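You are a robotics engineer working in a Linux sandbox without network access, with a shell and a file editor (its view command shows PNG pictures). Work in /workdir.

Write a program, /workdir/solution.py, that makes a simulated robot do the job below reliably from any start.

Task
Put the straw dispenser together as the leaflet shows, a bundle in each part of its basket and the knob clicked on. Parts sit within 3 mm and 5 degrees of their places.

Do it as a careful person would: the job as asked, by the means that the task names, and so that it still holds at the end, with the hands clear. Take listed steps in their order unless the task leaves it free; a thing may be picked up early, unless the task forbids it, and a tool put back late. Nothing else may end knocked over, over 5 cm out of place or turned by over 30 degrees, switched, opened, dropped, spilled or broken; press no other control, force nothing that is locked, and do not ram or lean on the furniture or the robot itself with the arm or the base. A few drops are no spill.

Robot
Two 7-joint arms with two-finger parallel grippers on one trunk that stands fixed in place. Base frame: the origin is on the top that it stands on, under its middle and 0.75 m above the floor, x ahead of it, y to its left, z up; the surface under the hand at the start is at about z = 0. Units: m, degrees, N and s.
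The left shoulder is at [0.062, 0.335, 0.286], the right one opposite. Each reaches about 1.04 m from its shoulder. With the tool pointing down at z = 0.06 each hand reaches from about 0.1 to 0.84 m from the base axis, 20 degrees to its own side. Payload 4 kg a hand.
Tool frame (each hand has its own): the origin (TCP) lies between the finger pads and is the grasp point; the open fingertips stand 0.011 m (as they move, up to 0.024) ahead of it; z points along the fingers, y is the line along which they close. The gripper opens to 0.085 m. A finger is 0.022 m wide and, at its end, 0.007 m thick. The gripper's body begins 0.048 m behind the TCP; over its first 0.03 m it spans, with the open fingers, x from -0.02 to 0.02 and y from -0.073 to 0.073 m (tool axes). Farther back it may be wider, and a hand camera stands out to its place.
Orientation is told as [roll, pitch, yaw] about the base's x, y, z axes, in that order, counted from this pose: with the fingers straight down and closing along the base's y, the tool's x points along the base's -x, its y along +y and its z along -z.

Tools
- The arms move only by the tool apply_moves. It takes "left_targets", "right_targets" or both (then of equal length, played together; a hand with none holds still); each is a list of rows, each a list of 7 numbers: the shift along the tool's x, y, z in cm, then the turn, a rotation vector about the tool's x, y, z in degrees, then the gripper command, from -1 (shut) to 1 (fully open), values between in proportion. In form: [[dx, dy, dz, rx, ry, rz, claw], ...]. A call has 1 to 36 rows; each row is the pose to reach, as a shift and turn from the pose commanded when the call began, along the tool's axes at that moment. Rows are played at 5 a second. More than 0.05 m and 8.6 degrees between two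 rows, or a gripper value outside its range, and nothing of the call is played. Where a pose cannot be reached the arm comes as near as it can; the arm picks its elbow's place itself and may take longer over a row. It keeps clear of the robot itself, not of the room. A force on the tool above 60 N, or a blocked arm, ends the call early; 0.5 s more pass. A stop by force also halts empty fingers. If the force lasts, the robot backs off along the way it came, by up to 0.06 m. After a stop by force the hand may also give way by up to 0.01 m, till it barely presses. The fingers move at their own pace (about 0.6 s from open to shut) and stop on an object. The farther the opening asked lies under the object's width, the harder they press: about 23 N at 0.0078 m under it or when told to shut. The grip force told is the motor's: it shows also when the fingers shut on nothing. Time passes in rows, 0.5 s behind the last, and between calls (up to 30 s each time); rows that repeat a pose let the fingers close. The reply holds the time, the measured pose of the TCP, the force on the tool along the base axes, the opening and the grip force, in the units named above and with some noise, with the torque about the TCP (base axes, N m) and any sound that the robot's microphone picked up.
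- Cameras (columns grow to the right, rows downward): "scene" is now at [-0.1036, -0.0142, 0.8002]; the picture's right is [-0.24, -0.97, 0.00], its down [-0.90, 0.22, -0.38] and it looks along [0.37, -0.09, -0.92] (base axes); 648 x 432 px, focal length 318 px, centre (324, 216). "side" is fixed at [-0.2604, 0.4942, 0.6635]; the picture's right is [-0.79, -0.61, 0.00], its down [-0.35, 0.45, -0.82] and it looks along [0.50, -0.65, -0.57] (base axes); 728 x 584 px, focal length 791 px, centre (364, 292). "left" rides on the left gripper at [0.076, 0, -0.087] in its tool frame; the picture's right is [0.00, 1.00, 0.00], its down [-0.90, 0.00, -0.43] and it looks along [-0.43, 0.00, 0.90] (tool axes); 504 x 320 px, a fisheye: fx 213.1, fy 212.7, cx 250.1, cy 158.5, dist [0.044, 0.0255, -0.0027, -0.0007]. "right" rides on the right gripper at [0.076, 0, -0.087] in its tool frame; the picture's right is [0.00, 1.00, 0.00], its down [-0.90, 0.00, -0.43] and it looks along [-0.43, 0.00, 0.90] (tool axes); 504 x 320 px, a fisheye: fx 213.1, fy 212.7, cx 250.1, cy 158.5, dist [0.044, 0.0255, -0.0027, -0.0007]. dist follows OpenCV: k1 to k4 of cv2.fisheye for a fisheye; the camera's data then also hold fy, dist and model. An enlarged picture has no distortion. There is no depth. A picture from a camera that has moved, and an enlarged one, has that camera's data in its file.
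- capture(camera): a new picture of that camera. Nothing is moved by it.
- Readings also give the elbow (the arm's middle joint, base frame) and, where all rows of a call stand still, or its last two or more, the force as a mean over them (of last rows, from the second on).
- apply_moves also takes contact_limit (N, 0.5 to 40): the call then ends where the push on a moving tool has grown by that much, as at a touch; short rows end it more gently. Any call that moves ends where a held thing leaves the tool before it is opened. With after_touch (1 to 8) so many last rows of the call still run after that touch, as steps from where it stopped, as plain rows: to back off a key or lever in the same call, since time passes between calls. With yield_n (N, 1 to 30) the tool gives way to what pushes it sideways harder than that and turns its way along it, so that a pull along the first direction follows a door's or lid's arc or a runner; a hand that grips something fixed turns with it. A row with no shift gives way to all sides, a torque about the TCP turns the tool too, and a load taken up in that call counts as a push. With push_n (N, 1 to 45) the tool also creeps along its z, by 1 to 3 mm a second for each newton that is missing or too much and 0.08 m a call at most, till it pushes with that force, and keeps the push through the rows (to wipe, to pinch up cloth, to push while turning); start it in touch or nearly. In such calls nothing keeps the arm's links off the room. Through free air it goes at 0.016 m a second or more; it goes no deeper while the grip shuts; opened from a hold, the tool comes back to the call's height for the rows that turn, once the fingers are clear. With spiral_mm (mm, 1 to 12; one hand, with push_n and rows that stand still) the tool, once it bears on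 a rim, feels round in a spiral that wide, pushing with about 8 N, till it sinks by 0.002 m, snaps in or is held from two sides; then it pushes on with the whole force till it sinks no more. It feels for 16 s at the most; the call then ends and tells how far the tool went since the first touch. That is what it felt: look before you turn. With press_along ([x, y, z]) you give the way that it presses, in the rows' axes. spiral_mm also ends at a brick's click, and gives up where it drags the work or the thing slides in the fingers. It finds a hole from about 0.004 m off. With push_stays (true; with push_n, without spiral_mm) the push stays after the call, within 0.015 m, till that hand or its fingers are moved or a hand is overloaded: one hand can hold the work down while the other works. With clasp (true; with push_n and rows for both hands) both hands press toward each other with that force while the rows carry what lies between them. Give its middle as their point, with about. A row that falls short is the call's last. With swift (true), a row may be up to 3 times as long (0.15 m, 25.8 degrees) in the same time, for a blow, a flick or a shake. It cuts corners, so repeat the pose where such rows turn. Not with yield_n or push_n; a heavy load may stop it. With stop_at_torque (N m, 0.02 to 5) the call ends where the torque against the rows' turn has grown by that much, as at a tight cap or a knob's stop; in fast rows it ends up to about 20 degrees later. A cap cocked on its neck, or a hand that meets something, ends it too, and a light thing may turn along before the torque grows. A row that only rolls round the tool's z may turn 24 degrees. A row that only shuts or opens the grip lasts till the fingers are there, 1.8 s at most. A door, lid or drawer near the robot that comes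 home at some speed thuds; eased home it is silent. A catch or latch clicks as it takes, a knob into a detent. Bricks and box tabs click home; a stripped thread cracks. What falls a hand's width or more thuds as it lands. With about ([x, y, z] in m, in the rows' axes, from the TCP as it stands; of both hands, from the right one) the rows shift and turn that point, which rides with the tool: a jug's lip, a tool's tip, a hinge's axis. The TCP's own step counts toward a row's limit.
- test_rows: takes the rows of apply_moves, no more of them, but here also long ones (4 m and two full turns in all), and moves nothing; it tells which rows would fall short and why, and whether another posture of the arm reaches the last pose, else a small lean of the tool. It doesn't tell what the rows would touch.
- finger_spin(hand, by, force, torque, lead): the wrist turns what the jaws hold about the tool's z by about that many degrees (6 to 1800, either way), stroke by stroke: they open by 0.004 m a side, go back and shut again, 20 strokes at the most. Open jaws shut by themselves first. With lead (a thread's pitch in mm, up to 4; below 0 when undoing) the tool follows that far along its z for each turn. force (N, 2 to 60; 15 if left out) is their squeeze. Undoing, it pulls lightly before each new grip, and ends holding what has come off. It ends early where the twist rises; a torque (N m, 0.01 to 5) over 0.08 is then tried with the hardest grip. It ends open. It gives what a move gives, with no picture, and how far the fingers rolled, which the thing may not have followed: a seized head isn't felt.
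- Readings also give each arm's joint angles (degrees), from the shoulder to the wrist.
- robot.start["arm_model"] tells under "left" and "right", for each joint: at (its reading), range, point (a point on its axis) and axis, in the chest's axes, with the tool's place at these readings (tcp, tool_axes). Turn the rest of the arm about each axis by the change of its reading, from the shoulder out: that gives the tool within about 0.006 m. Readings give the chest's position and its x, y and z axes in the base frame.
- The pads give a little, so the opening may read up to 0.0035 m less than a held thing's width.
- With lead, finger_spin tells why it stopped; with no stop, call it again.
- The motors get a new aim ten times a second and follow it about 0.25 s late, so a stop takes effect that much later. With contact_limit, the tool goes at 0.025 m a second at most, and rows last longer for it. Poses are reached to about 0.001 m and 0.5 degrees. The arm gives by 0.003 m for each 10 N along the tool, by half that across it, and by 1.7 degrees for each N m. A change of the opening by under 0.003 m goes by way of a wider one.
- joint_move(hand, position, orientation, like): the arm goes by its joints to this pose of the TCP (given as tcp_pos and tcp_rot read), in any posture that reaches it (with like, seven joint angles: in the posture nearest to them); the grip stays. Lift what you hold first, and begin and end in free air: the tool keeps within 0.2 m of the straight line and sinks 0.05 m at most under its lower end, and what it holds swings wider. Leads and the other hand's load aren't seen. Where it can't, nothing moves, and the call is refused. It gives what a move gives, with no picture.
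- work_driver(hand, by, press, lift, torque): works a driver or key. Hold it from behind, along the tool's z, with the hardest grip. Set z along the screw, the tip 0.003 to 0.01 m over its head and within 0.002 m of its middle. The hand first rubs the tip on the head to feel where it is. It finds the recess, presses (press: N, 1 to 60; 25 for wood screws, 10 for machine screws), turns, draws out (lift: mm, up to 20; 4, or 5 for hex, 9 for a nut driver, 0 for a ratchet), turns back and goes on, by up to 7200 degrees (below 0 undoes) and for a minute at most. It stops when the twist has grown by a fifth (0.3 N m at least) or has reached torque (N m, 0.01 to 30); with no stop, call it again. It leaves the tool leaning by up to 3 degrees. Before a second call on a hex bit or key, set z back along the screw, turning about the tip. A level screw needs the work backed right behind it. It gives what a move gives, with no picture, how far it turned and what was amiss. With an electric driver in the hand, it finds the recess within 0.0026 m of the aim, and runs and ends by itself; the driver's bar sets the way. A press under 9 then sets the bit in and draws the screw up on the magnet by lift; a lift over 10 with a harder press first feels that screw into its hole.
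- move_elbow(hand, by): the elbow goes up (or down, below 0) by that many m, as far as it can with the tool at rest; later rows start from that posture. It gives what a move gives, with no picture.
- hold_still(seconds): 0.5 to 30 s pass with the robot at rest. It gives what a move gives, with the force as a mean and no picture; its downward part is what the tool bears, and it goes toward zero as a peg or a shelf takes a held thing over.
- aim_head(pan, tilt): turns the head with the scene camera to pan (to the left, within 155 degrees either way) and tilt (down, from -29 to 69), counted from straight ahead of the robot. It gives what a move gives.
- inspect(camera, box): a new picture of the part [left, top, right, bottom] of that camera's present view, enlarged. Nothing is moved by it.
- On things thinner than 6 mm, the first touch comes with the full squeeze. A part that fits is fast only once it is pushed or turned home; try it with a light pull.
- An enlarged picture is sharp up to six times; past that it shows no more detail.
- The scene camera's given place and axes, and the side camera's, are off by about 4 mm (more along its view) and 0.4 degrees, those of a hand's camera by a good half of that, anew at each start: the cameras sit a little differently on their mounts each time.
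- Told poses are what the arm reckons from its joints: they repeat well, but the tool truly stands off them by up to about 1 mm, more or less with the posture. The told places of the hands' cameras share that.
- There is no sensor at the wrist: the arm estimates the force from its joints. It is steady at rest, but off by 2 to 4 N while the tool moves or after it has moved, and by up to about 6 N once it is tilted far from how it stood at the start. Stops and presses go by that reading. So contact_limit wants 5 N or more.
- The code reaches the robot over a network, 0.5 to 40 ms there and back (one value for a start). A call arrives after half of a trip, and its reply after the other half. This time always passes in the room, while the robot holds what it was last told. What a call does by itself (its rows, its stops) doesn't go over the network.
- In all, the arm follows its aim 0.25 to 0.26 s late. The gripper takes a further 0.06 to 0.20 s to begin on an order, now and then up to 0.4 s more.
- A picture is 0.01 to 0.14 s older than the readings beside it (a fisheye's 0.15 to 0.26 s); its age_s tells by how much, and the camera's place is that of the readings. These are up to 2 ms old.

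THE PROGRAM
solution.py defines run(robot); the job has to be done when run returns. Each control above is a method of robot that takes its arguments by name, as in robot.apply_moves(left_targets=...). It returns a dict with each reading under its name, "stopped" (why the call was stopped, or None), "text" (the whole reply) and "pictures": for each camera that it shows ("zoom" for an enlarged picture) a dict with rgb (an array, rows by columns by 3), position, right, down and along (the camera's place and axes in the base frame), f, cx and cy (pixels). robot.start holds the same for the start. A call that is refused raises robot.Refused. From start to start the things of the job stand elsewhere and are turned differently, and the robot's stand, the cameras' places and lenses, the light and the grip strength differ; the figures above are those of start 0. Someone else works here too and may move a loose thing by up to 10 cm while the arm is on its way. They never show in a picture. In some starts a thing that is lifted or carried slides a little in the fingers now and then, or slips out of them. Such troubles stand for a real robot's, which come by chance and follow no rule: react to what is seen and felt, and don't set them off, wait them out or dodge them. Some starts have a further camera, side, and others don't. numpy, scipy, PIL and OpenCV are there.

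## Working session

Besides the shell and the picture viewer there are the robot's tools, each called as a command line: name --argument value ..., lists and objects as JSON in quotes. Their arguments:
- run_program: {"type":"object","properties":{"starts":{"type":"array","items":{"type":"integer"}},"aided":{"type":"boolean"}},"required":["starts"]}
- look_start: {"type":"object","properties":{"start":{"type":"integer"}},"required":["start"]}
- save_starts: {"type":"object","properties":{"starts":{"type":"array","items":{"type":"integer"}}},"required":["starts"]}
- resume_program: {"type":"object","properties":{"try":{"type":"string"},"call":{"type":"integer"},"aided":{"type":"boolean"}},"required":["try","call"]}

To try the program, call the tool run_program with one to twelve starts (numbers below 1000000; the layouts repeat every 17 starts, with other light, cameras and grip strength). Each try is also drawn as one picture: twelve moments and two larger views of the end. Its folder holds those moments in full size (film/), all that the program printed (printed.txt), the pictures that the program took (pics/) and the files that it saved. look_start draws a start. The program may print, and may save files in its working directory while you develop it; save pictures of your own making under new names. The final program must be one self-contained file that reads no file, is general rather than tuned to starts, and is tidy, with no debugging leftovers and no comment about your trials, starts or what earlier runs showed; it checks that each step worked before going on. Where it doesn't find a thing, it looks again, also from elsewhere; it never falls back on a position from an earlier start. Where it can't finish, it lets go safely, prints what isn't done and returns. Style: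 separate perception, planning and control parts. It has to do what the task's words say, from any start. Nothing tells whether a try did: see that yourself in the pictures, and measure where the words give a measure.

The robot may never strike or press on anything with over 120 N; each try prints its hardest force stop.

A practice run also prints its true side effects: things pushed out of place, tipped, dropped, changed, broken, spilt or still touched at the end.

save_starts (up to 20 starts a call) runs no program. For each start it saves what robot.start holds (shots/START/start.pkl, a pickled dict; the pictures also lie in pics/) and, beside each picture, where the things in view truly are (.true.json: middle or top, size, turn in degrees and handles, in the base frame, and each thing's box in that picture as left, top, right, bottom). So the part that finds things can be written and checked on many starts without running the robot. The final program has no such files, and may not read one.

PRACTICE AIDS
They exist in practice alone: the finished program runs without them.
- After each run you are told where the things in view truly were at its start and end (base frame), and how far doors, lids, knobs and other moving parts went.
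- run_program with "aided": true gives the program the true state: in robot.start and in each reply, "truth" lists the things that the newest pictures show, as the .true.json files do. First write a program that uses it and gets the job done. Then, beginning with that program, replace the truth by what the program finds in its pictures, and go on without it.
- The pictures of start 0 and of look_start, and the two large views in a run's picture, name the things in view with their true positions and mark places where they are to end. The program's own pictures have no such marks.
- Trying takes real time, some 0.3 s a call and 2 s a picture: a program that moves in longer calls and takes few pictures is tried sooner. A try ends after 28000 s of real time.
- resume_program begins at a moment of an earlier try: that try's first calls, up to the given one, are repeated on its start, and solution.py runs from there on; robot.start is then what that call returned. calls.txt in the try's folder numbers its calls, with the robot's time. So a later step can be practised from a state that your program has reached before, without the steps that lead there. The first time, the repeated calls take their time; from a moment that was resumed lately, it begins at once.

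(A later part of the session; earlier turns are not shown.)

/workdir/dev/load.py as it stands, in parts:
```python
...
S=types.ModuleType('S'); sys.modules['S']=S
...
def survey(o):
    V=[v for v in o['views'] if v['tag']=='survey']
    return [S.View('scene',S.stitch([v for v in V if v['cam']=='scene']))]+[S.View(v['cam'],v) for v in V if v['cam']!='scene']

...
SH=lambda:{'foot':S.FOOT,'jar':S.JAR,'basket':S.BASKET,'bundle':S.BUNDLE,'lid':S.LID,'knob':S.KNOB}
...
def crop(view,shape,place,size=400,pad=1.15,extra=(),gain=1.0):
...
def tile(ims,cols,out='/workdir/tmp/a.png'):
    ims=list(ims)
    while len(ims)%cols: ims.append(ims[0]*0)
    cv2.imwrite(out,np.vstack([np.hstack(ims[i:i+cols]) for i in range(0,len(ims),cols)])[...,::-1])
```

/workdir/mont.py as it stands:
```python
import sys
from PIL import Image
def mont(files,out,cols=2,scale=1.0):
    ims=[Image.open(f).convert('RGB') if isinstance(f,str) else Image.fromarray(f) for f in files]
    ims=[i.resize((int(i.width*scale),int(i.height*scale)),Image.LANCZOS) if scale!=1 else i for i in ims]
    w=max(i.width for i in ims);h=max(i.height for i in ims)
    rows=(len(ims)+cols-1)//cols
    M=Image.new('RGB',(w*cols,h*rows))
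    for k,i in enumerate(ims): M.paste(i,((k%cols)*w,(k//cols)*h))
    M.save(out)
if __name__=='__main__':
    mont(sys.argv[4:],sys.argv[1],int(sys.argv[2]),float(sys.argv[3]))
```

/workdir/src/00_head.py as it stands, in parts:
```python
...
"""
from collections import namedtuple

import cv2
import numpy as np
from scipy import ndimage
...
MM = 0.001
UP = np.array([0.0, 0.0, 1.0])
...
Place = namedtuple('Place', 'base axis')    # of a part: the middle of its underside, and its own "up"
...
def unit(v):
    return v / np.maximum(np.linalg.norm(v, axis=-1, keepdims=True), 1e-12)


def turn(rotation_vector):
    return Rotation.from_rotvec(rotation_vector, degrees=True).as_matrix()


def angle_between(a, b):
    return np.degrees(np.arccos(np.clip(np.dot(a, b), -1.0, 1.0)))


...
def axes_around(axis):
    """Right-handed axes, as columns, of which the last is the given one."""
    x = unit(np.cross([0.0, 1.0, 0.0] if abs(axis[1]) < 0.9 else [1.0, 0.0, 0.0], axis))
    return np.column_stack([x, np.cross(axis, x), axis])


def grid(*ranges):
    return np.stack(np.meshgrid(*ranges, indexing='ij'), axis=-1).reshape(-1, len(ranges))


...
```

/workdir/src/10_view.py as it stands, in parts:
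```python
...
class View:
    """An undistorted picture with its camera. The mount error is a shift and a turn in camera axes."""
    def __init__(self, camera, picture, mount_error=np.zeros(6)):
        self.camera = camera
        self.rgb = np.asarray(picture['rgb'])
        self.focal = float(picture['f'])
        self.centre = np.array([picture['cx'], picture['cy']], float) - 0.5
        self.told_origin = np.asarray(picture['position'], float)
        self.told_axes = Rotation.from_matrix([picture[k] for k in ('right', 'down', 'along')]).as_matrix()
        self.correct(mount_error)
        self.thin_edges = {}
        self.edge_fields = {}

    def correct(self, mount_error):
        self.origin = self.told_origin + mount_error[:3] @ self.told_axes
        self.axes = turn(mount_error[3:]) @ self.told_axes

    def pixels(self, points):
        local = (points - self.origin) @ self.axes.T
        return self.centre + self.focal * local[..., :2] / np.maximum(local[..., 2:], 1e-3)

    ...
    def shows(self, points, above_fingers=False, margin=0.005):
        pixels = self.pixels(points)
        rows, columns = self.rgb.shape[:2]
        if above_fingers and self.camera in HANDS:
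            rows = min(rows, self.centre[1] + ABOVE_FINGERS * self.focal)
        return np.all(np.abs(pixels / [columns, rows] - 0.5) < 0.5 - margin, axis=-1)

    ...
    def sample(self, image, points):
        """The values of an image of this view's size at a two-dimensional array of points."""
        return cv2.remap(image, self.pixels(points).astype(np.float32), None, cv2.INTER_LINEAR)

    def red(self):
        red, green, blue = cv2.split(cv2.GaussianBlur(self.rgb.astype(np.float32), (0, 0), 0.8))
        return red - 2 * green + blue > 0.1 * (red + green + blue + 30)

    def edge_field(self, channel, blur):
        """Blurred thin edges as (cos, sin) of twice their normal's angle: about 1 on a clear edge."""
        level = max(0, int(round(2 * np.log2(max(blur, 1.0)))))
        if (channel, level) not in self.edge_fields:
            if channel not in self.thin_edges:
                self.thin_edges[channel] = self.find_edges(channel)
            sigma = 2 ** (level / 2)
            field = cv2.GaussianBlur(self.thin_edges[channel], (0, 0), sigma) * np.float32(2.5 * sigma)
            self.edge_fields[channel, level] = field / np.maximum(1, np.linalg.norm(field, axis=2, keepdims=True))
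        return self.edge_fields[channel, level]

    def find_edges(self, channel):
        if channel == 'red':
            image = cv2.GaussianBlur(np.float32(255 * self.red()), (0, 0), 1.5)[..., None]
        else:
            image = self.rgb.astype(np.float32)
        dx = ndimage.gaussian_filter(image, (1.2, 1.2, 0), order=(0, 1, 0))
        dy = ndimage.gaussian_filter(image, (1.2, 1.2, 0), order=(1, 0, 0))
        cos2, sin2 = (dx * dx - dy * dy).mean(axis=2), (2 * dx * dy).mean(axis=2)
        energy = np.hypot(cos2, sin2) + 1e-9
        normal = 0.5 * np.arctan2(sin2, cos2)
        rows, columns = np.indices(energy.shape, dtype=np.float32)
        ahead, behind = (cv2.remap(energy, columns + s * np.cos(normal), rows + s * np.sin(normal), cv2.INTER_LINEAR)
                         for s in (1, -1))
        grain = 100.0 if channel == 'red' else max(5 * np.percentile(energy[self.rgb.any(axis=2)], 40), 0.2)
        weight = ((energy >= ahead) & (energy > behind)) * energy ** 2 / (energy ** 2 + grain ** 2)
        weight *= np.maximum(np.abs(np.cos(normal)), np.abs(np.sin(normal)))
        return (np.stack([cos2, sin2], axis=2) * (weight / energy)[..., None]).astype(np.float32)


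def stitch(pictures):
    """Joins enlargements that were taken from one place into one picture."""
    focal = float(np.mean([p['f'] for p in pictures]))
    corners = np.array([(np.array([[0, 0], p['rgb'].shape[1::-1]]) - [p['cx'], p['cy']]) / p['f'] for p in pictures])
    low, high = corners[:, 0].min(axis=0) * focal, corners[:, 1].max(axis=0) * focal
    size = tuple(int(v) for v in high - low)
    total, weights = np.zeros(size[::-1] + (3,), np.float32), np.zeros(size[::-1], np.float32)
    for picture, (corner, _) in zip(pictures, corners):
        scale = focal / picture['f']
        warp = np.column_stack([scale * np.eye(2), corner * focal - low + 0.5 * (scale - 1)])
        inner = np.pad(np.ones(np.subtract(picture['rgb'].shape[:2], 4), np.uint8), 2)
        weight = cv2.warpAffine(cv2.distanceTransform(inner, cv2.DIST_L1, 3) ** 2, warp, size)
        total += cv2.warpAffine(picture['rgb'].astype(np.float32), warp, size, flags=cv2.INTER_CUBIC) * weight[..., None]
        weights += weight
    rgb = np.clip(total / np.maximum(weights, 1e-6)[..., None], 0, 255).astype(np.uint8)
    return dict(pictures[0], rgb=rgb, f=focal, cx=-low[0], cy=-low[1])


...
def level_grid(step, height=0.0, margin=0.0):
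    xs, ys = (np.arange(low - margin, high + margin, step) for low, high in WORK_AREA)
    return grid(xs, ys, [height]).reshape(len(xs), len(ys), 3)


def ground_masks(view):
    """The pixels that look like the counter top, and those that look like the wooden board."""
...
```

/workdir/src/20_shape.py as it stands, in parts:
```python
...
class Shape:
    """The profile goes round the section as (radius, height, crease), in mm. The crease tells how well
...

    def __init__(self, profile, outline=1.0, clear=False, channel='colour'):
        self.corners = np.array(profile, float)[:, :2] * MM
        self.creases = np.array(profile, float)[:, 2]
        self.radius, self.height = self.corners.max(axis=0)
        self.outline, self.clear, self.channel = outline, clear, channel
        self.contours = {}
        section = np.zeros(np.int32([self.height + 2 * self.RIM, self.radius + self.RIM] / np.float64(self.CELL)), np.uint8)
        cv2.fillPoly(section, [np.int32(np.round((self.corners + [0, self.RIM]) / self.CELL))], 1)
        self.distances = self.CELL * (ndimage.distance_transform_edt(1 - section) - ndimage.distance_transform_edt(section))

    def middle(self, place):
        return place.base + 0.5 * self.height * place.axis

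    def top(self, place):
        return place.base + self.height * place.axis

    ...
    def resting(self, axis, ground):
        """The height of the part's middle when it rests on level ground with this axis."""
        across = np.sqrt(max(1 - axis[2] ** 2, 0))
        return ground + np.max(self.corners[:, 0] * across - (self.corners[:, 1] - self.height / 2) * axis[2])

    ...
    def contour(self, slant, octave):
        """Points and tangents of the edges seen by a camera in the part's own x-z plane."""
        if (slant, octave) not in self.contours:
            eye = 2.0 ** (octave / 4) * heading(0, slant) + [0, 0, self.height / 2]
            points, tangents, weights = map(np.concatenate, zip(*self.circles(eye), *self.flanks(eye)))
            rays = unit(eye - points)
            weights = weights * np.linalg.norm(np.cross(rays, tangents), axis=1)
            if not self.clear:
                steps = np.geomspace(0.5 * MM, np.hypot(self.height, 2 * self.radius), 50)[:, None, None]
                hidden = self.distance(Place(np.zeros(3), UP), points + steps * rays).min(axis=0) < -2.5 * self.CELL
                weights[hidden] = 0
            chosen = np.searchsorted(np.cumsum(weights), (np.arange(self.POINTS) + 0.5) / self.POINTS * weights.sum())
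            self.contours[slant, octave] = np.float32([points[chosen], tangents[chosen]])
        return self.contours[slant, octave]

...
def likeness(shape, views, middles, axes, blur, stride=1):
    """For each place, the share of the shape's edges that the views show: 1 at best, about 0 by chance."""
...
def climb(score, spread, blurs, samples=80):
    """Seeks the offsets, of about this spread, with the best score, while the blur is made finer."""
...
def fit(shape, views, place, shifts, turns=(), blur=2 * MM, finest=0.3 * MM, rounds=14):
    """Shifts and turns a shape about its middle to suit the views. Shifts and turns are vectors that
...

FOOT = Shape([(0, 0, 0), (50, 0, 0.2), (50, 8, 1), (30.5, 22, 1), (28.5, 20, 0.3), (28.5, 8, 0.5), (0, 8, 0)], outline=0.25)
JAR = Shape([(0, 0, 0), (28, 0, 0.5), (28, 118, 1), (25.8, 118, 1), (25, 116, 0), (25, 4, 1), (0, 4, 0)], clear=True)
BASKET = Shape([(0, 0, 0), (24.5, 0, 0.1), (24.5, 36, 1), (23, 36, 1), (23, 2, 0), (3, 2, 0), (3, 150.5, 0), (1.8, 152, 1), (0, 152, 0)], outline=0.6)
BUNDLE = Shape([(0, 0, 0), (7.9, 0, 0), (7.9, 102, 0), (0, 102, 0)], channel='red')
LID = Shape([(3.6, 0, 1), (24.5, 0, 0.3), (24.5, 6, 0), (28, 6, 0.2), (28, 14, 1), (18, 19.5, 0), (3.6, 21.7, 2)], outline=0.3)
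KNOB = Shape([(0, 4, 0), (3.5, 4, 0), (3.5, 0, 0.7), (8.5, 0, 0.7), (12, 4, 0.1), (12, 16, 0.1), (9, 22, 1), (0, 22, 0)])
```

```bash
cd /workdir; python3 - <<'E'
s=open('/workdir/src/20_shape.py').read()
i=s.index('FOOT = Shape')
s=s[:i]+'''FOOT = Shape([(0, 0, 0), (50, 0, 0.2), (50, 8, 1), (30.5, 22, 1), (28.5, 20, 0.3), (28.5, 8, 0.5), (0, 8, 0)],
             outline=0.25)
JAR = Shape([(0, 0, 0), (28, 0, 0.5), (28, 118, 1), (25.8, 118, 1), (25, 116, 0), (25, 4, 1), (0, 4, 0)], clear=True)
BASKET = Shape([(0, 0, 0), (24.5, 0, 0.1), (24.5, 36, 1), (23, 36, 1), (23, 2, 0), (3, 2, 0), (3, 150.5, 0),
                (1.8, 152, 1), (0, 152, 0)], outline=0.6)
BUNDLE = Shape([(0, 0, 0), (7.9, 0, 0), (7.9, 102, 0), (0, 102, 0)], channel='red')
LID = Shape([(3.6, 0, 1), (24.5, 0, 0.3), (24.5, 6, 0), (28, 6, 0.2), (28, 14, 1), (18, 19.5, 0), (3.6, 21.7, 2)],
            outline=0.3)
KNOB = Shape([(0, 4, 0), (3.5, 4, 0), (3.5, 0, 0.7), (8.5, 0, 0.7), (12, 4, 0.1), (12, 16, 0.1), (9, 22, 1), (0, 22, 0)])
'''
open('/workdir/src/20_shape.py','w').write(s)
E
cat > src/30_find.py <<'E'


# ---- Finding things ------------------------------------------------------------------------------------

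SURE = 0.42         # a likeness that ends a search
BOARD_TOP = 0.008


def upright(point):
    return Place(np.asarray(point, float), UP)


def flipped(shape, place):
    return Place(shape.top(place), -place.axis)


def encloses(shape, place, points):
    """Which points lie in the cylinder round a part."""
    height = (points - place.base) @ place.axis
    radius = np.linalg.norm(np.cross(points - place.base, place.axis), axis=-1)
    return (radius < shape.radius + 2 * MM) & (height > -2 * MM) & (height < shape.height + 2 * MM)


def sweep(shape, view, tilts, free, step=3 * MM, keep=40):
    """Tries a shape at rest all over the counter, in one view. Returns middles and axes of the best peaks."""
    cells = level_grid(step)
    tried = view.shows(cells, margin=-0.1) & free(cells + [0, 0, 0.012])
    best, middles, axes = np.full(tried.shape, -1.0), cells.copy(), np.zeros(cells.shape)
    for tilt in tilts:
        count = 1 + int(np.pi * np.hypot(shape.height, 2 * shape.radius) * np.sin(np.radians(tilt)) / (9 * MM))
        for axis in (heading(azimuth, tilt) for azimuth in np.arange(count) * 360 / count):
            raised = cells + shape.resting(axis, BOARD_TOP / 2) * UP
            scores = np.full(tried.shape, -1.0)
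            scores[tried] = likeness(shape, [view], raised[tried], np.tile(axis, (tried.sum(), 1)), 0.55 * step, 4)
            better = scores > best
            best[better], middles[better], axes[better] = scores[better], raised[better], axis
    peaks = tried & (best == ndimage.maximum_filter(best, 5)) & (best > 0.1)
    order = np.argsort(-best[peaks])[:keep]
    return middles[peaks][order], axes[peaks][order]


def search(shape, tilts, views, free, wanted=1):
    """The likeliest places of a part, as (likeness, place), the best first. Upright ones are tried first."""
    found = []
    for leads, tried_tilts in product((views[:1], views[1:]), ([0], tilts)):
        for lead in leads if len(tried_tilts) else ():
            middles, axes = sweep(shape, lead, tried_tilts, free)
            for i in np.argsort(-likeness(shape, views, middles, axes, 3 * MM, 2))[:3 + 2 * wanted]:
                start = Place(middles[i] - 0.5 * shape.height * axes[i], axes[i])
                place, score = fit(shape, views, start, np.diag([2, 2, 4]) * MM, 4 * axes_around(start.axis).T[:2],
                                   blur=2.5 * MM, finest=0.8 * MM, rounds=8)
                if free(shape.middle(place)) and shape.middle(place)[2] > shape.resting(place.axis, -5 * MM):
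                    found.append((score, place))
        distinct = []
        for score, place in sorted(found, key=lambda entry: -entry[0]):
            if not any(encloses(shape, other, shape.middle(place)) for _, other in distinct):
                distinct.append((score, place))
        found = distinct
        if len(found) >= wanted and found[wanted - 1][0] > SURE:
            break
    return found[:wanted]


def pin_down(shape, views, place):
    """The exact place of a part from close views and a guess, with its likeness. A part that does not
    stand is also tried end for end."""
    def loosely(start):
        for reach, blur in ((3, 3 * MM), (1, MM)):
            start, score = fit(shape, views, start, reach * MM * np.eye(3), 1.5 * reach * axes_around(start.axis).T[:2],
                               blur=blur, finest=max(shape.detail, blur / 4), rounds=10)
        return start, score

    place, score = loosely(place)
    if angle_between(place.axis, UP) > 40:
        return max((place, score), loosely(flipped(shape, place)), key=lambda entry: entry[1])
    stood = upright(shape.middle(place) - 0.5 * shape.height * UP)
    stood, stood_score = fit(shape, views, stood, 0.7 * MM * np.eye(3), blur=MM, finest=shape.detail, rounds=8)
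    return (stood, stood_score) if stood_score > 0.9 * score else (place, score)


def line_support(views, lines, poses, blur):
    """How well the views show these straight lines when they are set down at each (x, y, yaw)."""
    lines = np.asarray(lines, float)
    along = lines[:, 1] - lines[:, 0]
    counts = np.ceil(60 * np.linalg.norm(along, axis=1) / np.linalg.norm(along, axis=1).sum()).astype(int)
    points = np.concatenate([a + (np.arange(n)[:, None] + 0.5) / n * d for (a, _), d, n in zip(lines, along, counts)])
    tangents = np.repeat(unit(along), counts, axis=0)
    total, count = np.zeros(len(poses)), np.zeros(len(poses))
    for batch in np.array_split(np.arange(len(poses)), 1 + len(poses) // 4000):
        spins = turn(poses[batch, 2:] * UP).transpose(0, 2, 1)
        placed = np.float32(points @ spins + (poses[batch] * [1, 1, 0])[:, None])
        for view in views:
            support, seen = view.support(placed, np.float32(tangents @ spins), 'colour', blur)
            total[batch] += support.mean(axis=1)
            count[batch] += seen.mean(axis=1)
    return total / np.maximum(count, 0.9)


def find_lines(views, lines, poses):
    """The (x, y, yaw) near one of the given ones at which a rigid set of lines suits the views best."""
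    leads = poses[np.argsort(-line_support(views[:1], lines, poses, 3 * MM))[:300]]
    start = leads[np.argmax(line_support(views, lines, leads, 3 * MM))]
    offset, score = climb(lambda x, blur: line_support(views, lines, start + x, blur), [3 * MM, 3 * MM, 1.0],
                          np.geomspace(3 * MM, 0.7 * MM, 8))
    return start + offset if score > 0.2 else None


def rectangle(middle, half):
    corners = np.array([[-1, -1, 0], [1, -1, 0], [1, 1, 0], [-1, 1, 0]]) * [*half, 0] + middle
    return list(zip(corners, np.roll(corners, -1, axis=0)))


BOARD_HALF, BLOCK_HALF, BLOCK_TOP = (0.085, 0.135), (0.02, 0.078), (0.048, 0.048, 0.04)
LEAFLET_HALF_WIDTH, LEAFLET_RISE = 0.21, np.array([0.19, 0.0, 0.265])


def find_board(views):
    """The (x, y, yaw) of the board, whose block holds the bundles."""
    cells = level_grid(5 * MM, BOARD_TOP)
    wood = ndimage.binary_opening(views[0].sample(np.float32(ground_masks(views[0])[1]), cells) > 0.5, iterations=2)
    labels, count = ndimage.label(wood)
    if count == 0:
        return None
    x, y, _ = cells[labels == 1 + np.argmax(np.bincount(labels[wood] - 1))].mean(axis=0)
    near = np.arange(-0.03, 0.031, 0.005)
    lines = rectangle([0, 0, BOARD_TOP], BOARD_HALF) + rectangle(BLOCK_TOP, BLOCK_HALF)
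    return find_lines(views, lines, grid(x + near, y + near, np.arange(-180, 180, 2.0)))


def find_leaflet(views):
    """The (x, y, yaw) of the middle of the leaflet's lower edge."""
    left, right = np.array([[0, LEAFLET_HALF_WIDTH, 0], [0, -LEAFLET_HALF_WIDTH, 0]])
    lines = [(left, right), (left, left + 0.6 * LEAFLET_RISE), (right, right + 0.6 * LEAFLET_RISE)]
    return find_lines(views, lines, grid(np.arange(0.22, 0.58, 0.006), np.arange(-0.3, 0.3, 0.006), np.arange(-30, 31, 2.0)))


CLUTTER_STEP = 0.01


def clutter_heights(views, known):
    """For each cell of the counter, how high something stands there that is neither ground nor known."""
    cells = level_grid(CLUTTER_STEP)
    strange = [cv2.morphologyEx(np.float32(~np.logical_or(*ground_masks(view))), cv2.MORPH_CLOSE, np.ones((7, 7)))
               for view in views]
    heights, standing = np.zeros(cells.shape[:2]), ~known(cells)
    for level in np.arange(0, 0.16, 0.02):
        shown = np.array([view.shows(cells + level * UP, above_fingers=True) for view in views])
        votes = np.array([view.sample(mask, cells + level * UP) for view, mask in zip(views, strange)])
        standing &= np.sum(votes * shown, axis=0) >= 0.8 * shown.sum(axis=0)
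        standing = ndimage.binary_opening(standing)
        heights[standing] = level + 0.02
    return heights


def divider_azimuth(view, rim):
    """The direction of one of the basket's three dividers, given the middle of the basket's rim."""
    walls = [[heading(a) * r + heading(a + 90) * side for r in (5 * MM, 22 * MM)]
             for a in (0, 120, 240) for side in (-0.6 * MM, 0.6 * MM)]
    poses = grid([rim[0]], [rim[1]], np.arange(0, 120, 1.0))
    scores = line_support([view], np.array(walls) + rim * UP, poses, 0.6 * MM)
    return poses[np.argmax(scores), 2], scores.max()
E
python3 - <<'E'
s=open('/workdir/src/20_shape.py').read()
s=s.replace("""        self.contours = {}
""","""        self.detail = (0.7 if channel == 'red' else 0.25) * MM      # how closely the profile suits the real edges
        self.contours = {}
""")
open('/workdir/src/20_shape.py','w').write(s)
s=open('/workdir/src/00_head.py').read()
s=s.replace("from collections import namedtuple\n","from collections import namedtuple\nfrom dataclasses import dataclass\nfrom itertools import product\n")
open('/workdir/src/00_head.py','w').write(s)
E
cat > tmp/t.py <<'E'
exec(open('/workdir/dev/load.py').read())
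TIL={'foot':[],'jar':[10,90],'basket':[11,95],'bundle':[90],'lid':[12,180],'knob':[90,120,180]}
for st in (17,7,12,15):
    o=pickle.load(open(f'runs/011_start{st}/out.pkl','rb')); cal=pickle.load(open(f'tmp/cal{st}.pkl','rb'))
    V=survey(o); [v.correct(cal[v.camera]) for v in V]
    t0=time.time(); b=S.find_board(V); t1=time.time(); l=S.find_leaflet(V); t2=time.time()
    T={t['name'].split()[-1]:t for t in o['truth']}
    print(st,'board',b*[1e3,1e3,1],T['board']['centre'],T['board']['yaw'],'leaflet',l*[1e3,1e3,1],T['leaflet']['centre'],T['leaflet']['yaw'],'%.1f %.1f'%(t1-t0,t2-t1))
    taken=[]
    free=lambda p: ~np.any([S.encloses(s,pl,p) for s,pl in taken]+[np.zeros(p.shape[:-1],bool)],axis=0)
    for n,sh in SH().items():
        T=[t for t in o['truth'] if t['name'].endswith(n)]; t0=time.time()
        F=S.search(sh,TIL[n],V,free,len(T)); t1=time.time()
        C=[S.View(v['cam'],v,cal[v['cam']]) for v in o['views'] if v['tag']==n][:2]
        for s,p in F:
            t=min(T,key=lambda t:np.linalg.norm(sh.middle(p)-t['centre'])); taken.append((sh,p))
            line='  %-6s %.2f %s tilt %d/%d %.1fs'%(n,s,(sh.middle(p)-t['centre'])*1e3,S.angle_between(p.axis,S.UP),t['tilt'],t1-t0)
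            if C:
                t2=time.time(); p2,s2=S.pin_down(sh,C,p); line+=' | %.2f %s %.1f az %d %.1fs'%(s2,(sh.middle(p2)-t['centre'])*1e3,S.angle_between(p2.axis,S.UP),np.degrees(np.arctan2(p2.axis[1],p2.axis[0])),time.time()-t2)
                if t['tilt']>40: line+=' other end %.2f'%S.fit(sh,C,S.flipped(sh,p2),np.eye(3)*1e-3,S.axes_around(p2.axis).T[:2],finest=0.25e-3)[1]
                if n=='basket': line+=' div %d %.2f'%S.divider_azimuth(C[0],p2.base+0.036*p2.axis)+' truth %d'%((t['yaw']+90)%120)
            print(line,flush=True)
E
time python3 tmp/t.py
```

```text
17 board [310.28  65.08  -0.32] [0.31, 0.065, 0.02] -90.0 leaflet [ 424.71 -115.4     2.37] [0.52, -0.108, 0.133] -87.0 1.1 0.6
  foot   0.50 [-1.17  0.03 -1.33] tilt 2/0 0.9s | 0.65 [ 0.14  0.03 -0.02] 0.0 az 0 0.3s
  jar    0.43 [-1.78 -0.56  0.4 ] tilt 89/90 7.6s | 0.56 [-0.48 -0.09 -1.19] 90.0 az -86 0.3s other end 0.45
  basket 0.57 [ 1.48  0.77 -0.63] tilt 0/0 1.0s | 0.76 [ 1.13  0.01 -0.94] 0.0 az 0 0.2s div 78 0.65 truth 78
  bundle 0.33 [ 2.   -1.16 -0.08] tilt 2/0 47.5s | 0.51 [-1.42 -3.31 -1.29] 4.7 az 51 0.2s
  bundle 0.33 [ 1.04 -0.94 -0.61] tilt 0/0 47.5s | 0.38 [ 1.41  0.28 -1.38] 0.0 az 0 0.0s
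  bundle 0.33 [ 0.38 -0.48 -2.03] tilt 0/0 47.5s | 0.43 [-0.94 -3.73  4.83] 7.6 az 69 0.0s
  lid    0.57 [ 0.09  1.85 -0.03] tilt 1/0 0.9s | 0.64 [-0.49  0.99 -0.76] 0.0 az 0 0.3s
  knob   0.59 [ 0.51  0.36 -1.16] tilt 1/0 0.8s | 0.69 [-0.29  0.48 -2.52] 0.0 az 0 0.4s
7 board [249.88 124.38  -4.73] [0.25, 0.125, 0.02] -95.0 leaflet [407.99 -29.92   0.68] [0.502, -0.024, 0.133] -90.0 1.0 0.6
  foot   0.54 [ 1.   -1.28 -0.26] tilt 1/0 0.4s | 0.55 [-0.13 -0.6   1.43] 0.0 az 0 0.3s
  jar    0.36 [-1.02  1.03  0.35] tilt 9/9 59.9s | 0.41 [-0.78  0.8   0.58] 9.4 az 86 0.2s
  basket 0.61 [ 0.97 -0.24 -0.27] tilt 0/0 0.5s | 0.70 [ 0.48 -0.42  0.69] 0.0 az 0 0.2s div 91 0.64 truth 90
  bundle 0.33 [-1.12 -0.55 -1.08] tilt 1/0 49.0s | 0.40 [-1.46  0.93 -0.56] 0.0 az 0 0.2s
  bundle 0.32 [-0.91 -0.95 -1.94] tilt 1/0 49.0s | 0.47 [-1.75 -4.29  6.71] 8.2 az 82 0.0s
  bundle 0.29 [ 0.07  0.94 -1.07] tilt 0/0 49.0s | 0.43 [-0.35  1.25  0.98] 0.0 az 0 0.0s
  lid    0.68 [-0.61 -0.12  0.53] tilt 1/0 0.4s | 0.59 [-0.18  0.66  1.49] 0.0 az 0 0.3s
  knob   0.35 [ 22.91 138.65   3.41] tilt 86/90 29.9s | 0.00 [ 23.63 138.13   6.19] 81.4 az -22 0.0s other end 0.00
12 board [322.85 163.58  -2.27] [0.324, 0.164, 0.02] -93.0 leaflet [447.1   29.89   2.32] [0.541, 0.033, 0.133] -88.0 1.0 0.6
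  foot   0.60 [ 1.2  -1.01 -1.02] tilt 2/0 0.5s | 0.53 [ 1.14 -1.01 -0.74] 0.0 az 0 0.3s
  jar    0.43 [ 1.17  0.43 -0.32] tilt 0/0 0.4s | 0.47 [ 0.8  -0.53 -0.68] 0.0 az 0 0.2s
  basket 0.51 [ 0.59 -1.6  -1.6 ] tilt 0/0 0.4s
  bundle 0.39 [2.41 0.35 0.77] tilt 6/0 44.6s | 0.40 [-0.99  1.48 -3.56] 4.0 az -91 0.2s
  bundle 0.33 [ 0.98 -0.62 -0.2 ] tilt 3/0 44.6s | 0.46 [-2.41 -5.53 -1.86] 4.7 az 71 0.0s
  bundle 0.29 [-0.55 -0.56 -1.7 ] tilt 0/0 44.6s | 0.52 [-1.35 -7.35  1.46] 8.5 az 82 0.0s
  lid    0.66 [0.23 0.74 0.05] tilt 0/0 0.4s | 0.68 [-1.7  -0.34 -1.23] 0.0 az 0 0.3s
  knob   0.48 [ 1.22 -0.26 -1.1 ] tilt 59/120 26.9s | 0.48 [-0.43  0.15 -0.61] 122.9 az 179 0.5s other end 0.47
15 board [243.14  68.71  -5.34] [0.243, 0.068, 0.02] -95.0 leaflet [417.73 -96.08  -2.88] [0.513, -0.101, 0.133] -93.0 1.1 0.6
  foot   0.56 [-0.2   0.8   0.04] tilt 0/0 0.5s | 0.64 [-0.19  0.39 -1.37] 0.0 az 0 0.2s
  jar    0.49 [ 0.58  0.34 -0.71] tilt 0/0 0.4s | 0.64 [ 0.43  0.28 -1.25] 0.0 az 0 0.2s
  basket 0.45 [-0.96 -2.6   0.78] tilt 9/12 0.4s | 0.75 [ 0.52 -0.23 -0.89] 11.9 az 84 0.2s div 119 0.75 truth 119
  bundle 0.31 [-0.25  0.21 -2.24] tilt 1/0 47.8s | 0.38 [ 0.07 -1.4  10.52] 0.0 az 0 0.2s
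  bundle 0.31 [ 0.   -0.26 -2.13] tilt 0/0 47.8s | 0.42 [ 0.37 -0.01 -1.02] 0.0 az 0 0.1s
  bundle 0.30 [ 0.23  0.17 -1.54] tilt 0/0 47.8s | 0.38 [ 0.01 -0.16 -0.69] 0.0 az 0 0.0s
  lid    0.67 [0.25 0.08 0.15] tilt 1/0 0.4s | 0.78 [-0.26  0.11 -0.63] 0.0 az 0 0.3s
  knob   0.58 [ 0.42  0.16 -1.09] tilt 1/0 0.4s | 0.80 [-0.11 -0.   -1.54] 0.0 az 0 0.3s
real	5m35.835s
user	7m4.368s
sys	0m6.410s
```

```bash
cd /workdir; cat > tmp/t.py <<'E'
exec(open('/workdir/dev/load.py').read())
res=pickle.load(open('tmp/fits.pkl','rb')); ims=[]
for st in (7,12):
    o=pickle.load(open(f'runs/011_start{st}/out.pkl','rb')); cal=pickle.load(open(f'tmp/cal{st}.pkl','rb'))
    V=survey(o); [v.correct(cal[v.camera]) for v in V]
    C=[S.View(v['cam'],v,cal[v['cam']]) for v in o['views'] if v['tag']=='knob']
    p,s=S.pin_down(S.KNOB,C,S.Place(*res[st,'knob'])); m=S.KNOB.middle(p)
    print(st,s,m,p.axis,[round(float(S.likeness(S.KNOB,[v],m[None],p.axis[None],b)[0]),2) for v in V for b in (0.8e-3,1.65e-3)], S.likeness(S.KNOB,V,m[None],p.axis[None],0.8e-3),S.likeness(S.KNOB,V,m[None],p.axis[None],3e-3))
    def raw(v,half,size=260):
        u=v.pixels(m); h=half*v.focal/np.linalg.norm(m-v.origin); sc=size/2/h
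        return cv2.warpAffine(np.uint8(np.clip(v.rgb*2.0,0,255)),np.array([[sc,0,size/2-sc*u[0]],[0,sc,size/2-sc*u[1]]]),(size,size),flags=cv2.INTER_CUBIC)
    ims+=[raw(v,0.035) for v in V if v.shows(m)][:6]
    ims+=[raw(v,0.019) for v in C]+[crop(v,S.KNOB,p,260,gain=2) for v in C[1:3]]
tile(ims,6)
E
time python3 tmp/t.py
```

```text
7 0.5962159037590027 [0.36 0.2  0.01] [-1.    0.   -0.02] [0.31, 0.35, 0.29, 0.29, 0.25, 0.27, 0.39, 0.43, 0.34, 0.44, 0.3, 0.39, 0.31, 0.34, 0.22, 0.32, 0.34, 0.34, 0.36, 0.4, 0.0, 0.0] [0.32] [0.39]
12 0.5292402058839798 [0.2  0.06 0.01] [-0.85  0.03 -0.52] [0.33, 0.58, 0.3, 0.38, 0.39, 0.46, 0.33, 0.33, 0.26, 0.32, 0.29, 0.56, 0.29, 0.36, 0.34, 0.4, 0.37, 0.37, 0.25, 0.32, 0.32, 0.5] [0.32] [0.5]
real	0m4.127s
user	0m4.135s
sys	0m0.325s
```

View /workdir/tmp/a.png

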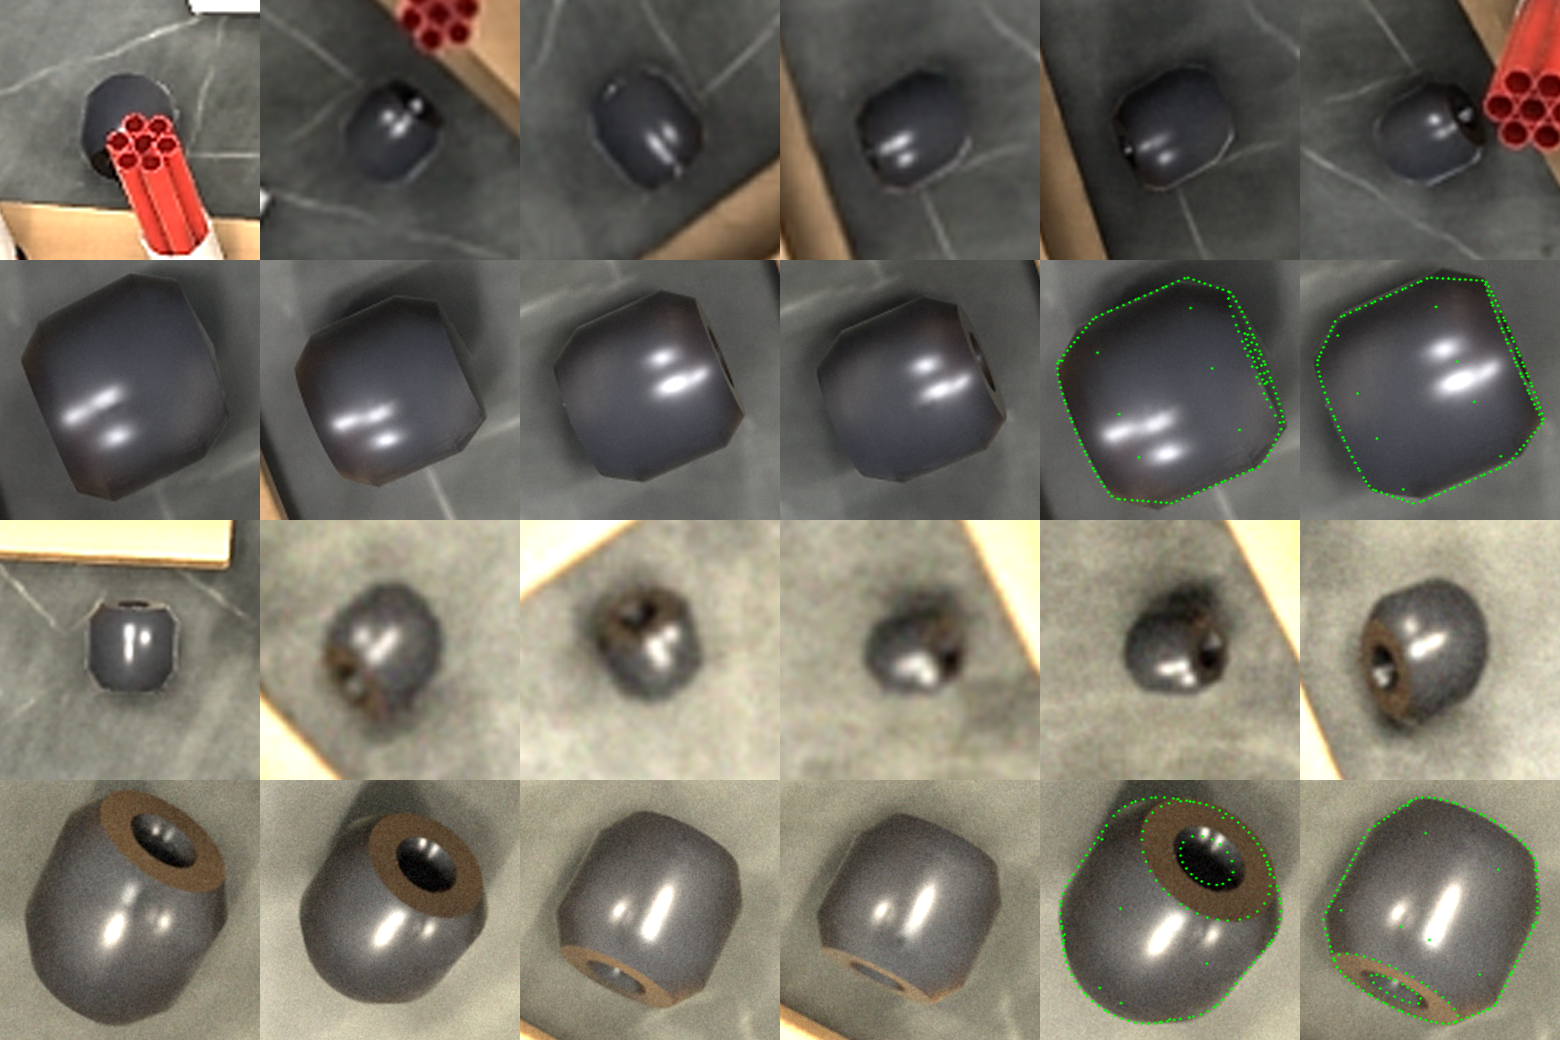

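```bash
cd /workdir; python3 - <<'E'
s=open('/workdir/src/10_view.py').read()
i=s.index("    def edge_field"); j=s.index("def stitch")
s=s[:i]+'''    def edge_field(self, channel, blur):
        """Edges, blurred by so many pixels, as (cos, sin) of twice their normal's angle: 1 on a clear edge."""
        level = int(round(2 * np.log2(max(blur, 1.0))))
        if (channel, level) not in self.edge_fields:
            sigma = 2 ** (level / 2)
            if channel == 'red':
                field = doubled_gradient(np.float32(self.red())[..., None], sigma)
                field /= np.sqrt(np.linalg.norm(field, axis=2, keepdims=True)) + 1e-9
            else:
                field = cv2.GaussianBlur(self.thin_edges, (0, 0), sigma)
            field *= np.float32(2.5 * sigma)
            self.edge_fields[channel, level] = field / np.maximum(1, np.linalg.norm(field, axis=2, keepdims=True))
        return self.edge_fields[channel, level]

    @cached_property
    def thin_edges(self):
        """Edges one pixel wide. All that stand out from the picture's grain count alike."""
        field = doubled_gradient(self.rgb.astype(np.float32), 1.2)
        energy = np.linalg.norm(field, axis=2) + 1e-9
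        normal = 0.5 * np.arctan2(field[..., 1], field[..., 0])
        rows, columns = np.indices(energy.shape, dtype=np.float32)
        ahead, behind = (cv2.remap(energy, columns + s * np.cos(normal), rows + s * np.sin(normal), cv2.INTER_LINEAR)
                         for s in (1, -1))
        grain = max(5 * np.percentile(energy[self.rgb.any(axis=2)], 40), 0.2)
        weight = ((energy >= ahead) & (energy > behind)) * energy / (energy ** 2 + grain ** 2)
        return np.float32(field * (weight * np.maximum(np.abs(np.cos(normal)), np.abs(np.sin(normal))))[..., None])


def doubled_gradient(image, sigma):
    """The squared gradient as a vector of twice its angle, so that both senses of an edge are alike."""
    dx, dy = (ndimage.gaussian_filter(image, (sigma, sigma, 0), order=order) for order in ((0, 1, 0), (1, 0, 0)))
    return np.stack([(dx * dx - dy * dy).mean(axis=2), (2 * dx * dy).mean(axis=2)], axis=2)


'''+s[j:]
s=s.replace("        self.thin_edges = {}\n","")
open('/workdir/src/10_view.py','w').write(s)
s=open('/workdir/src/00_head.py').read()
s=s.replace("from itertools","from functools import cached_property\nfrom itertools")
open('/workdir/src/00_head.py','w').write(s)
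s=open('/workdir/src/20_shape.py').read()
s=s.replace("clear=False, channel='colour'):","clear=False, channel='colour', blank=(0, 0)):")
s=s.replace("self.outline, self.clear, self.channel = outline, clear, channel","self.outline, self.clear, self.channel, self.blank = outline, clear, channel, np.array(blank) * MM")
s=s.replace("""            if not self.clear:
                steps""","""            weights[(points[:, 2] > self.blank[0]) & (points[:, 2] < self.blank[1])] = 0
            if not self.clear:
                steps""")
open('/workdir/src/20_shape.py','w').write(s)
E
cat > tmp/t.py <<'E'
exec(open('/workdir/dev/load.py').read())
res=pickle.load(open('tmp/fits.pkl','rb'))
data={'knob':[],'bundle':[]}
for st in (17,7,12,15):
    o=pickle.load(open(f'runs/011_start{st}/out.pkl','rb')); cal=pickle.load(open(f'tmp/cal{st}.pkl','rb'))
    for n in data:
        V=[S.View(v['cam'],v,cal[v['cam']]) for v in o['views'] if v['tag']==n]
        pl=S.Place(*res[st,n]); T=[t for t in o['truth'] if t['name'].endswith(n)]; t=sorted(T,key=lambda t:t['centre'][1])[len(T)//2]
        if n=='knob' and st==7: pl=S.Place(S.KNOB.top(pl)+0.001*pl.axis,-pl.axis) if pl.axis[0]<0 else pl
        if not t['tilt']: pl=S.upright(np.array(t['centre'])-[0,0,t['size'][2]/2+0.0005])
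        data[n].append([V,pl,t['tilt']])
prof={'knob':(lambda p:S.Shape([(0,12,0),(3,12,0),(3,2,0),(p[5],0,2),(p[0],0,1),(p[1],p[2],0.1),(p[1],p[3],0.1),(p[4],p[6],1),(0,p[6]+p[7],0)]),[8.8,12,4,16,9,4.5,22,0.5]),
 'bundle':(lambda p:S.Shape([(0,0,0),(p[0],0,0),(p[0],p[1],1),(p[0],p[2],1),(p[0],p[3],0),(0,p[3],0)],channel='red',blank=(p[1],p[2])),[7.7,40,58,102])}
for n,(mk,p) in prof.items():
    p=np.array(p,float); b=0.3e-3 if n=='knob' else 0.8e-3
    def sc(p):
        sh=mk(p); return np.mean([S.likeness(sh,V,sh.middle(pl)[None],pl.axis[None],b)[0] for V,pl,_ in data[n]])
    for step in (1,0.5,0.25,0.125):
        sh=mk(p)
        for d in data[n]: d[1]=S.fit(sh,d[0],d[1],np.eye(3)[:3 if d[2] else 2]*1e-3,S.axes_around(d[1].axis).T[:2]*1.5 if d[2] else (),blur=1e-3,finest=b,rounds=10)[0]
        best=sc(p)
        for i in range(len(p)):
            for sg in (1,-1):
                while True:
                    q=p.copy(); q[i]+=sg*step*(2 if n=='bundle' and i else 1)
                    if q[i]<0: break
                    s=sc(q)
                    if s<=best+1e-4: break
                    p,best=q,s
    sh=mk(p); print(n,p,'%.2f'%best,flush=True)
    for V,pl,t in data[n]:
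        sh.detail=b
        f=lambda st,VV:S.fit(sh,VV,st,np.eye(3)*1.5e-3,S.axes_around(pl.axis).T[:2]*3,finest=b,rounds=14)
        print('   ',t,pl.axis,['%.2f/%.2f'%(f(pl,VV)[1],f(S.flipped(sh,pl),VV)[1]) for VV in (V,V[:2],V[2:],V[1:3])], [((q.base-pl.base)*1e3,round(S.angle_between(q.axis,pl.axis),1)) for q,_ in (f(pl,V[:2]),f(pl,V[::2]))])
    if n=='bundle': tile([crop(v,sh,pl,300,pad=1.3) for V,pl,t in data[n][:2] for v in V],4)
E
time python3 tmp/t.py
```

```text
knob [ 8.8  12.    3.88 16.25  9.    4.5  22.    0.75] 0.69
    0 [0. 0. 1.] ['0.79/0.44', '0.72/0.49', '0.90/0.54', '0.72/0.49'] [(array([-0.01,  0.23, -1.05]), np.float64(1.3)), (array([-0.05,  0.14, -0.9 ]), np.float64(0.5))]
    90 [ 1.   -0.    0.01] ['0.65/0.62', '0.63/0.65', '0.75/0.66', '0.79/0.70'] [(array([-0.15,  0.63,  0.94]), np.float64(2.2)), (array([ 0.03,  0.1 , -1.85]), np.float64(1.4))]
    120 [-0.86  0.04 -0.52] ['0.59/0.54', '0.52/0.53', '0.69/0.64', '0.68/0.66'] [(array([-0.18, -0.04, -0.75]), np.float64(0.3)), (array([ 0.01,  0.26, -0.56]), np.float64(3.3))]
    0 [0. 0. 1.] ['0.78/0.43', '0.83/0.50', '0.83/0.50', '0.76/0.44'] [(array([-0.38, -0.1 , -0.14]), np.float64(0.4)), (array([ 0.03,  0.16, -0.87]), np.float64(0.5))]
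bundle [  7.95  38.75  62.5  102.  ] 0.50
    0 [0. 0. 1.] ['0.52/0.53', '0.54/0.54', '0.51/0.53', '0.50/0.51'] [(array([-0.38, -0.09, -1.18]), np.float64(0.2)), (array([-0.81,  1.75, -0.1 ]), np.float64(1.2))]
    0 [0. 0. 1.] ['0.49/0.51', '0.51/0.52', '0.51/0.52', '0.48/0.51'] [(array([ 0.11, -0.26,  1.19]), np.float64(0.4)), (array([ 0.58, -0.75, -0.64]), np.float64(0.8))]
    0 [0. 0. 1.] ['0.50/0.51', '0.52/0.52', '0.51/0.52', '0.49/0.47'] [(array([-0.01, -0.71, -1.64]), np.float64(0.3)), (array([ 1.  , -0.26,  0.81]), np.float64(0.7))]
    0 [0. 0. 1.] ['0.51/0.51', '0.51/0.50', '0.52/0.53', '0.50/0.45'] [(array([-0.04, -0.28, -0.8 ]), np.float64(0.2)), (array([ 0.45, -0.25, -0.95]), np.float64(0.3))]
real	0m13.142s
user	0m12.361s
sys	0m0.695s
```

View /workdir/tmp/a.png

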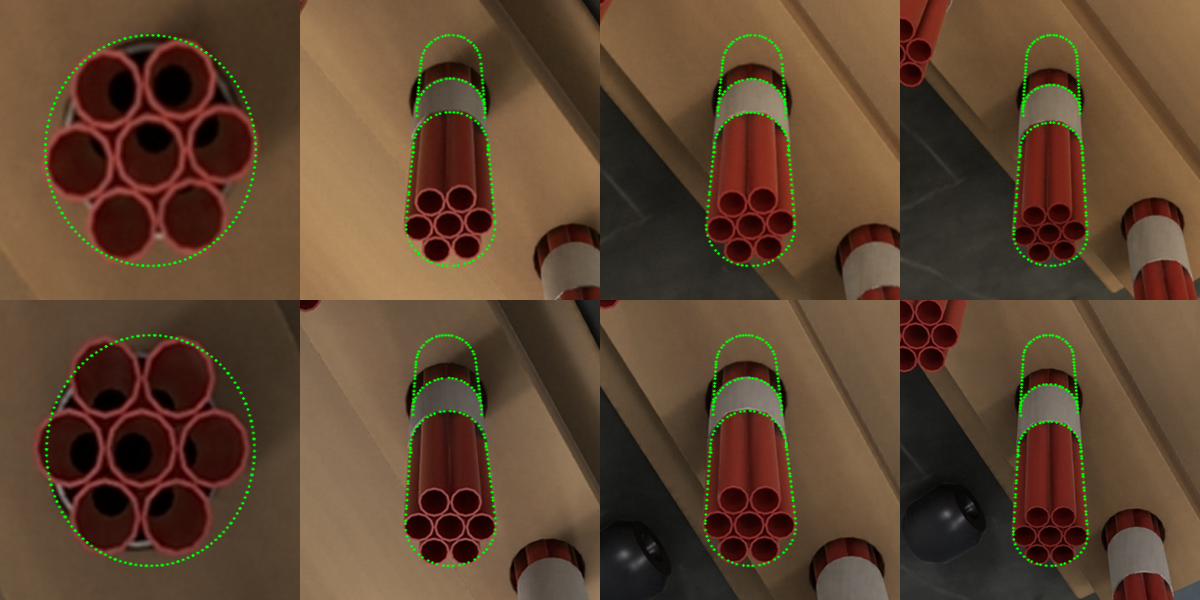

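```bash
cd /workdir; python3 - <<'E'
s=open('/workdir/src/20_shape.py').read()
i=s.index('BUNDLE = Shape')
s=s[:i]+'''BUNDLE = Shape([(0, 0, 0), (7.9, 0, 0), (7.9, 39, 1), (7.9, 63, 1), (7.9, 102, 0), (0, 102, 0)],
               channel='red', blank=(39.1, 62.9))
LID = Shape([(3.6, 0, 1), (24.5, 0, 0.3), (24.5, 6, 0), (28, 6, 0.2), (28, 14, 1), (18, 19.5, 0), (3.6, 21.7, 2)],
            outline=0.3)
KNOB = Shape([(0, 12, 0), (3, 12, 0), (3, 2, 0), (4.5, 0, 6), (8.8, 0, 1), (12, 4, 0.1), (12, 16.2, 0.1), (9, 22, 1),
              (0, 22.7, 0)])
'''
open('/workdir/src/20_shape.py','w').write(s)
E
cat > tmp/t.py <<'E'
exec(open('/workdir/dev/load.py').read())
res=pickle.load(open('tmp/fits.pkl','rb'))
for st in (7,12):
    o=pickle.load(open(f'runs/011_start{st}/out.pkl','rb')); cal=pickle.load(open(f'tmp/cal{st}.pkl','rb'))
    C=[S.View(v['cam'],v,cal[v['cam']]) for v in o['views'] if v['tag']=='knob']; sh=S.KNOB
    pl,s=S.pin_down(sh,C,S.Place(*res[st,'knob']))
    f=lambda st,VV:S.fit(sh,VV,st,np.eye(3)*1.5e-3,S.axes_around(pl.axis).T[:2]*3,finest=0.25e-3,rounds=14)
    print('   ',pl.axis,['%.2f/%.2f'%(f(pl,VV)[1],f(S.flipped(sh,pl),VV)[1]) for VV in (C,C[:2],C[2:],C[1:3],C[1::2])], f(S.flipped(sh,pl),C)[0].axis)
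    V=survey(o); [v.correct(cal[v.camera]) for v in V]
    free=lambda p:np.ones(p.shape[:-1],bool)
    for k,lead in enumerate(V[:4]):
      t0=time.time()
      m,a=S.sweep(sh,lead,[90,120,180],free,keep=200); d=np.linalg.norm(m-sh.middle(pl),axis=1); L=S.likeness(sh,V,m,a,2e-3,2); o_=np.argsort(-L)
      print(k,'rank',np.flatnonzero(d<0.007),'multi rank',np.flatnonzero(d[o_]<0.007),L[o_][:4],'%.1fs'%(time.time()-t0))
    for i in o_[:5]:
        p,s=S.fit(sh,V,S.Place(m[i]-a[i]*sh.height/2,a[i]),np.diag([2,2,4])*1e-3,6*S.axes_around(a[i]).T[:2],blur=2.5e-3,finest=0.8e-3,rounds=8); print('     ',sh.middle(p)*1e3,p.axis,round(s,2),sum(v.shows(p.base) for v in V))
E
time python3 tmp/t.py
```

```text
    [-1.    0.   -0.01] ['0.65/0.62', '0.70/0.65', '0.55/0.78', '0.71/0.80', '0.68/0.70'] [ 1.   -0.01  0.02]
0 rank [] multi rank [] [0.46 0.44 0.44 0.43] 5.2s
1 rank [] multi rank [] [0.46 0.45 0.4  0.39] 2.1s
2 rank [152] multi rank [49] [0.45 0.45 0.42 0.42] 1.9s
3 rank [48] multi rank [37] [0.44 0.43 0.42 0.4 ] 2.7s
      [538.34 294.7   20.57] [-0.79  0.35 -0.5 ] 0.45 4
      [389.36 336.36   6.73] [ 0.95 -0.31  0.07] 0.46 6
      [350.14 164.75   3.93] [ 1.   -0.02  0.05] 0.43 10
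      [ 260.58 -192.4    10.96] [-0.7   0.56 -0.44] 0.37 7
      [352.64 199.2    5.67] [ 1.   -0.03  0.06] 0.41 10
    [-0.86  0.04 -0.5 ] ['0.55/0.51', '0.46/0.49', '0.48/0.60', '0.63/0.66', '0.64/0.62'] [ 0.86 -0.04  0.51]
0 rank [2] multi rank [8] [0.45 0.43 0.41 0.41] 3.4s
1 rank [28] multi rank [0] [0.41 0.41 0.37 0.36] 1.9s
2 rank [] multi rank [] [0.41 0.39 0.39 0.35] 2.0s
3 rank [] multi rank [] [0.43 0.41 0.37 0.36] 2.8s
      [363.9  186.31  33.64] [ 1.   -0.05  0.08] 0.39 10
      [345.13 328.07  -1.61] [-0.47  0.87  0.11] 0.43 7
      [481.67 252.46  11.92] [-0.08  1.   -0.03] 0.32 7
      [367.74 229.55   1.19] [ 1.   -0.03  0.09] 0.33 9
      [225.04 120.37   6.92] [-1.    0.05 -0.02] 0.39 11
real	0m25.841s
user	0m35.930s
sys	0m0.628s
```

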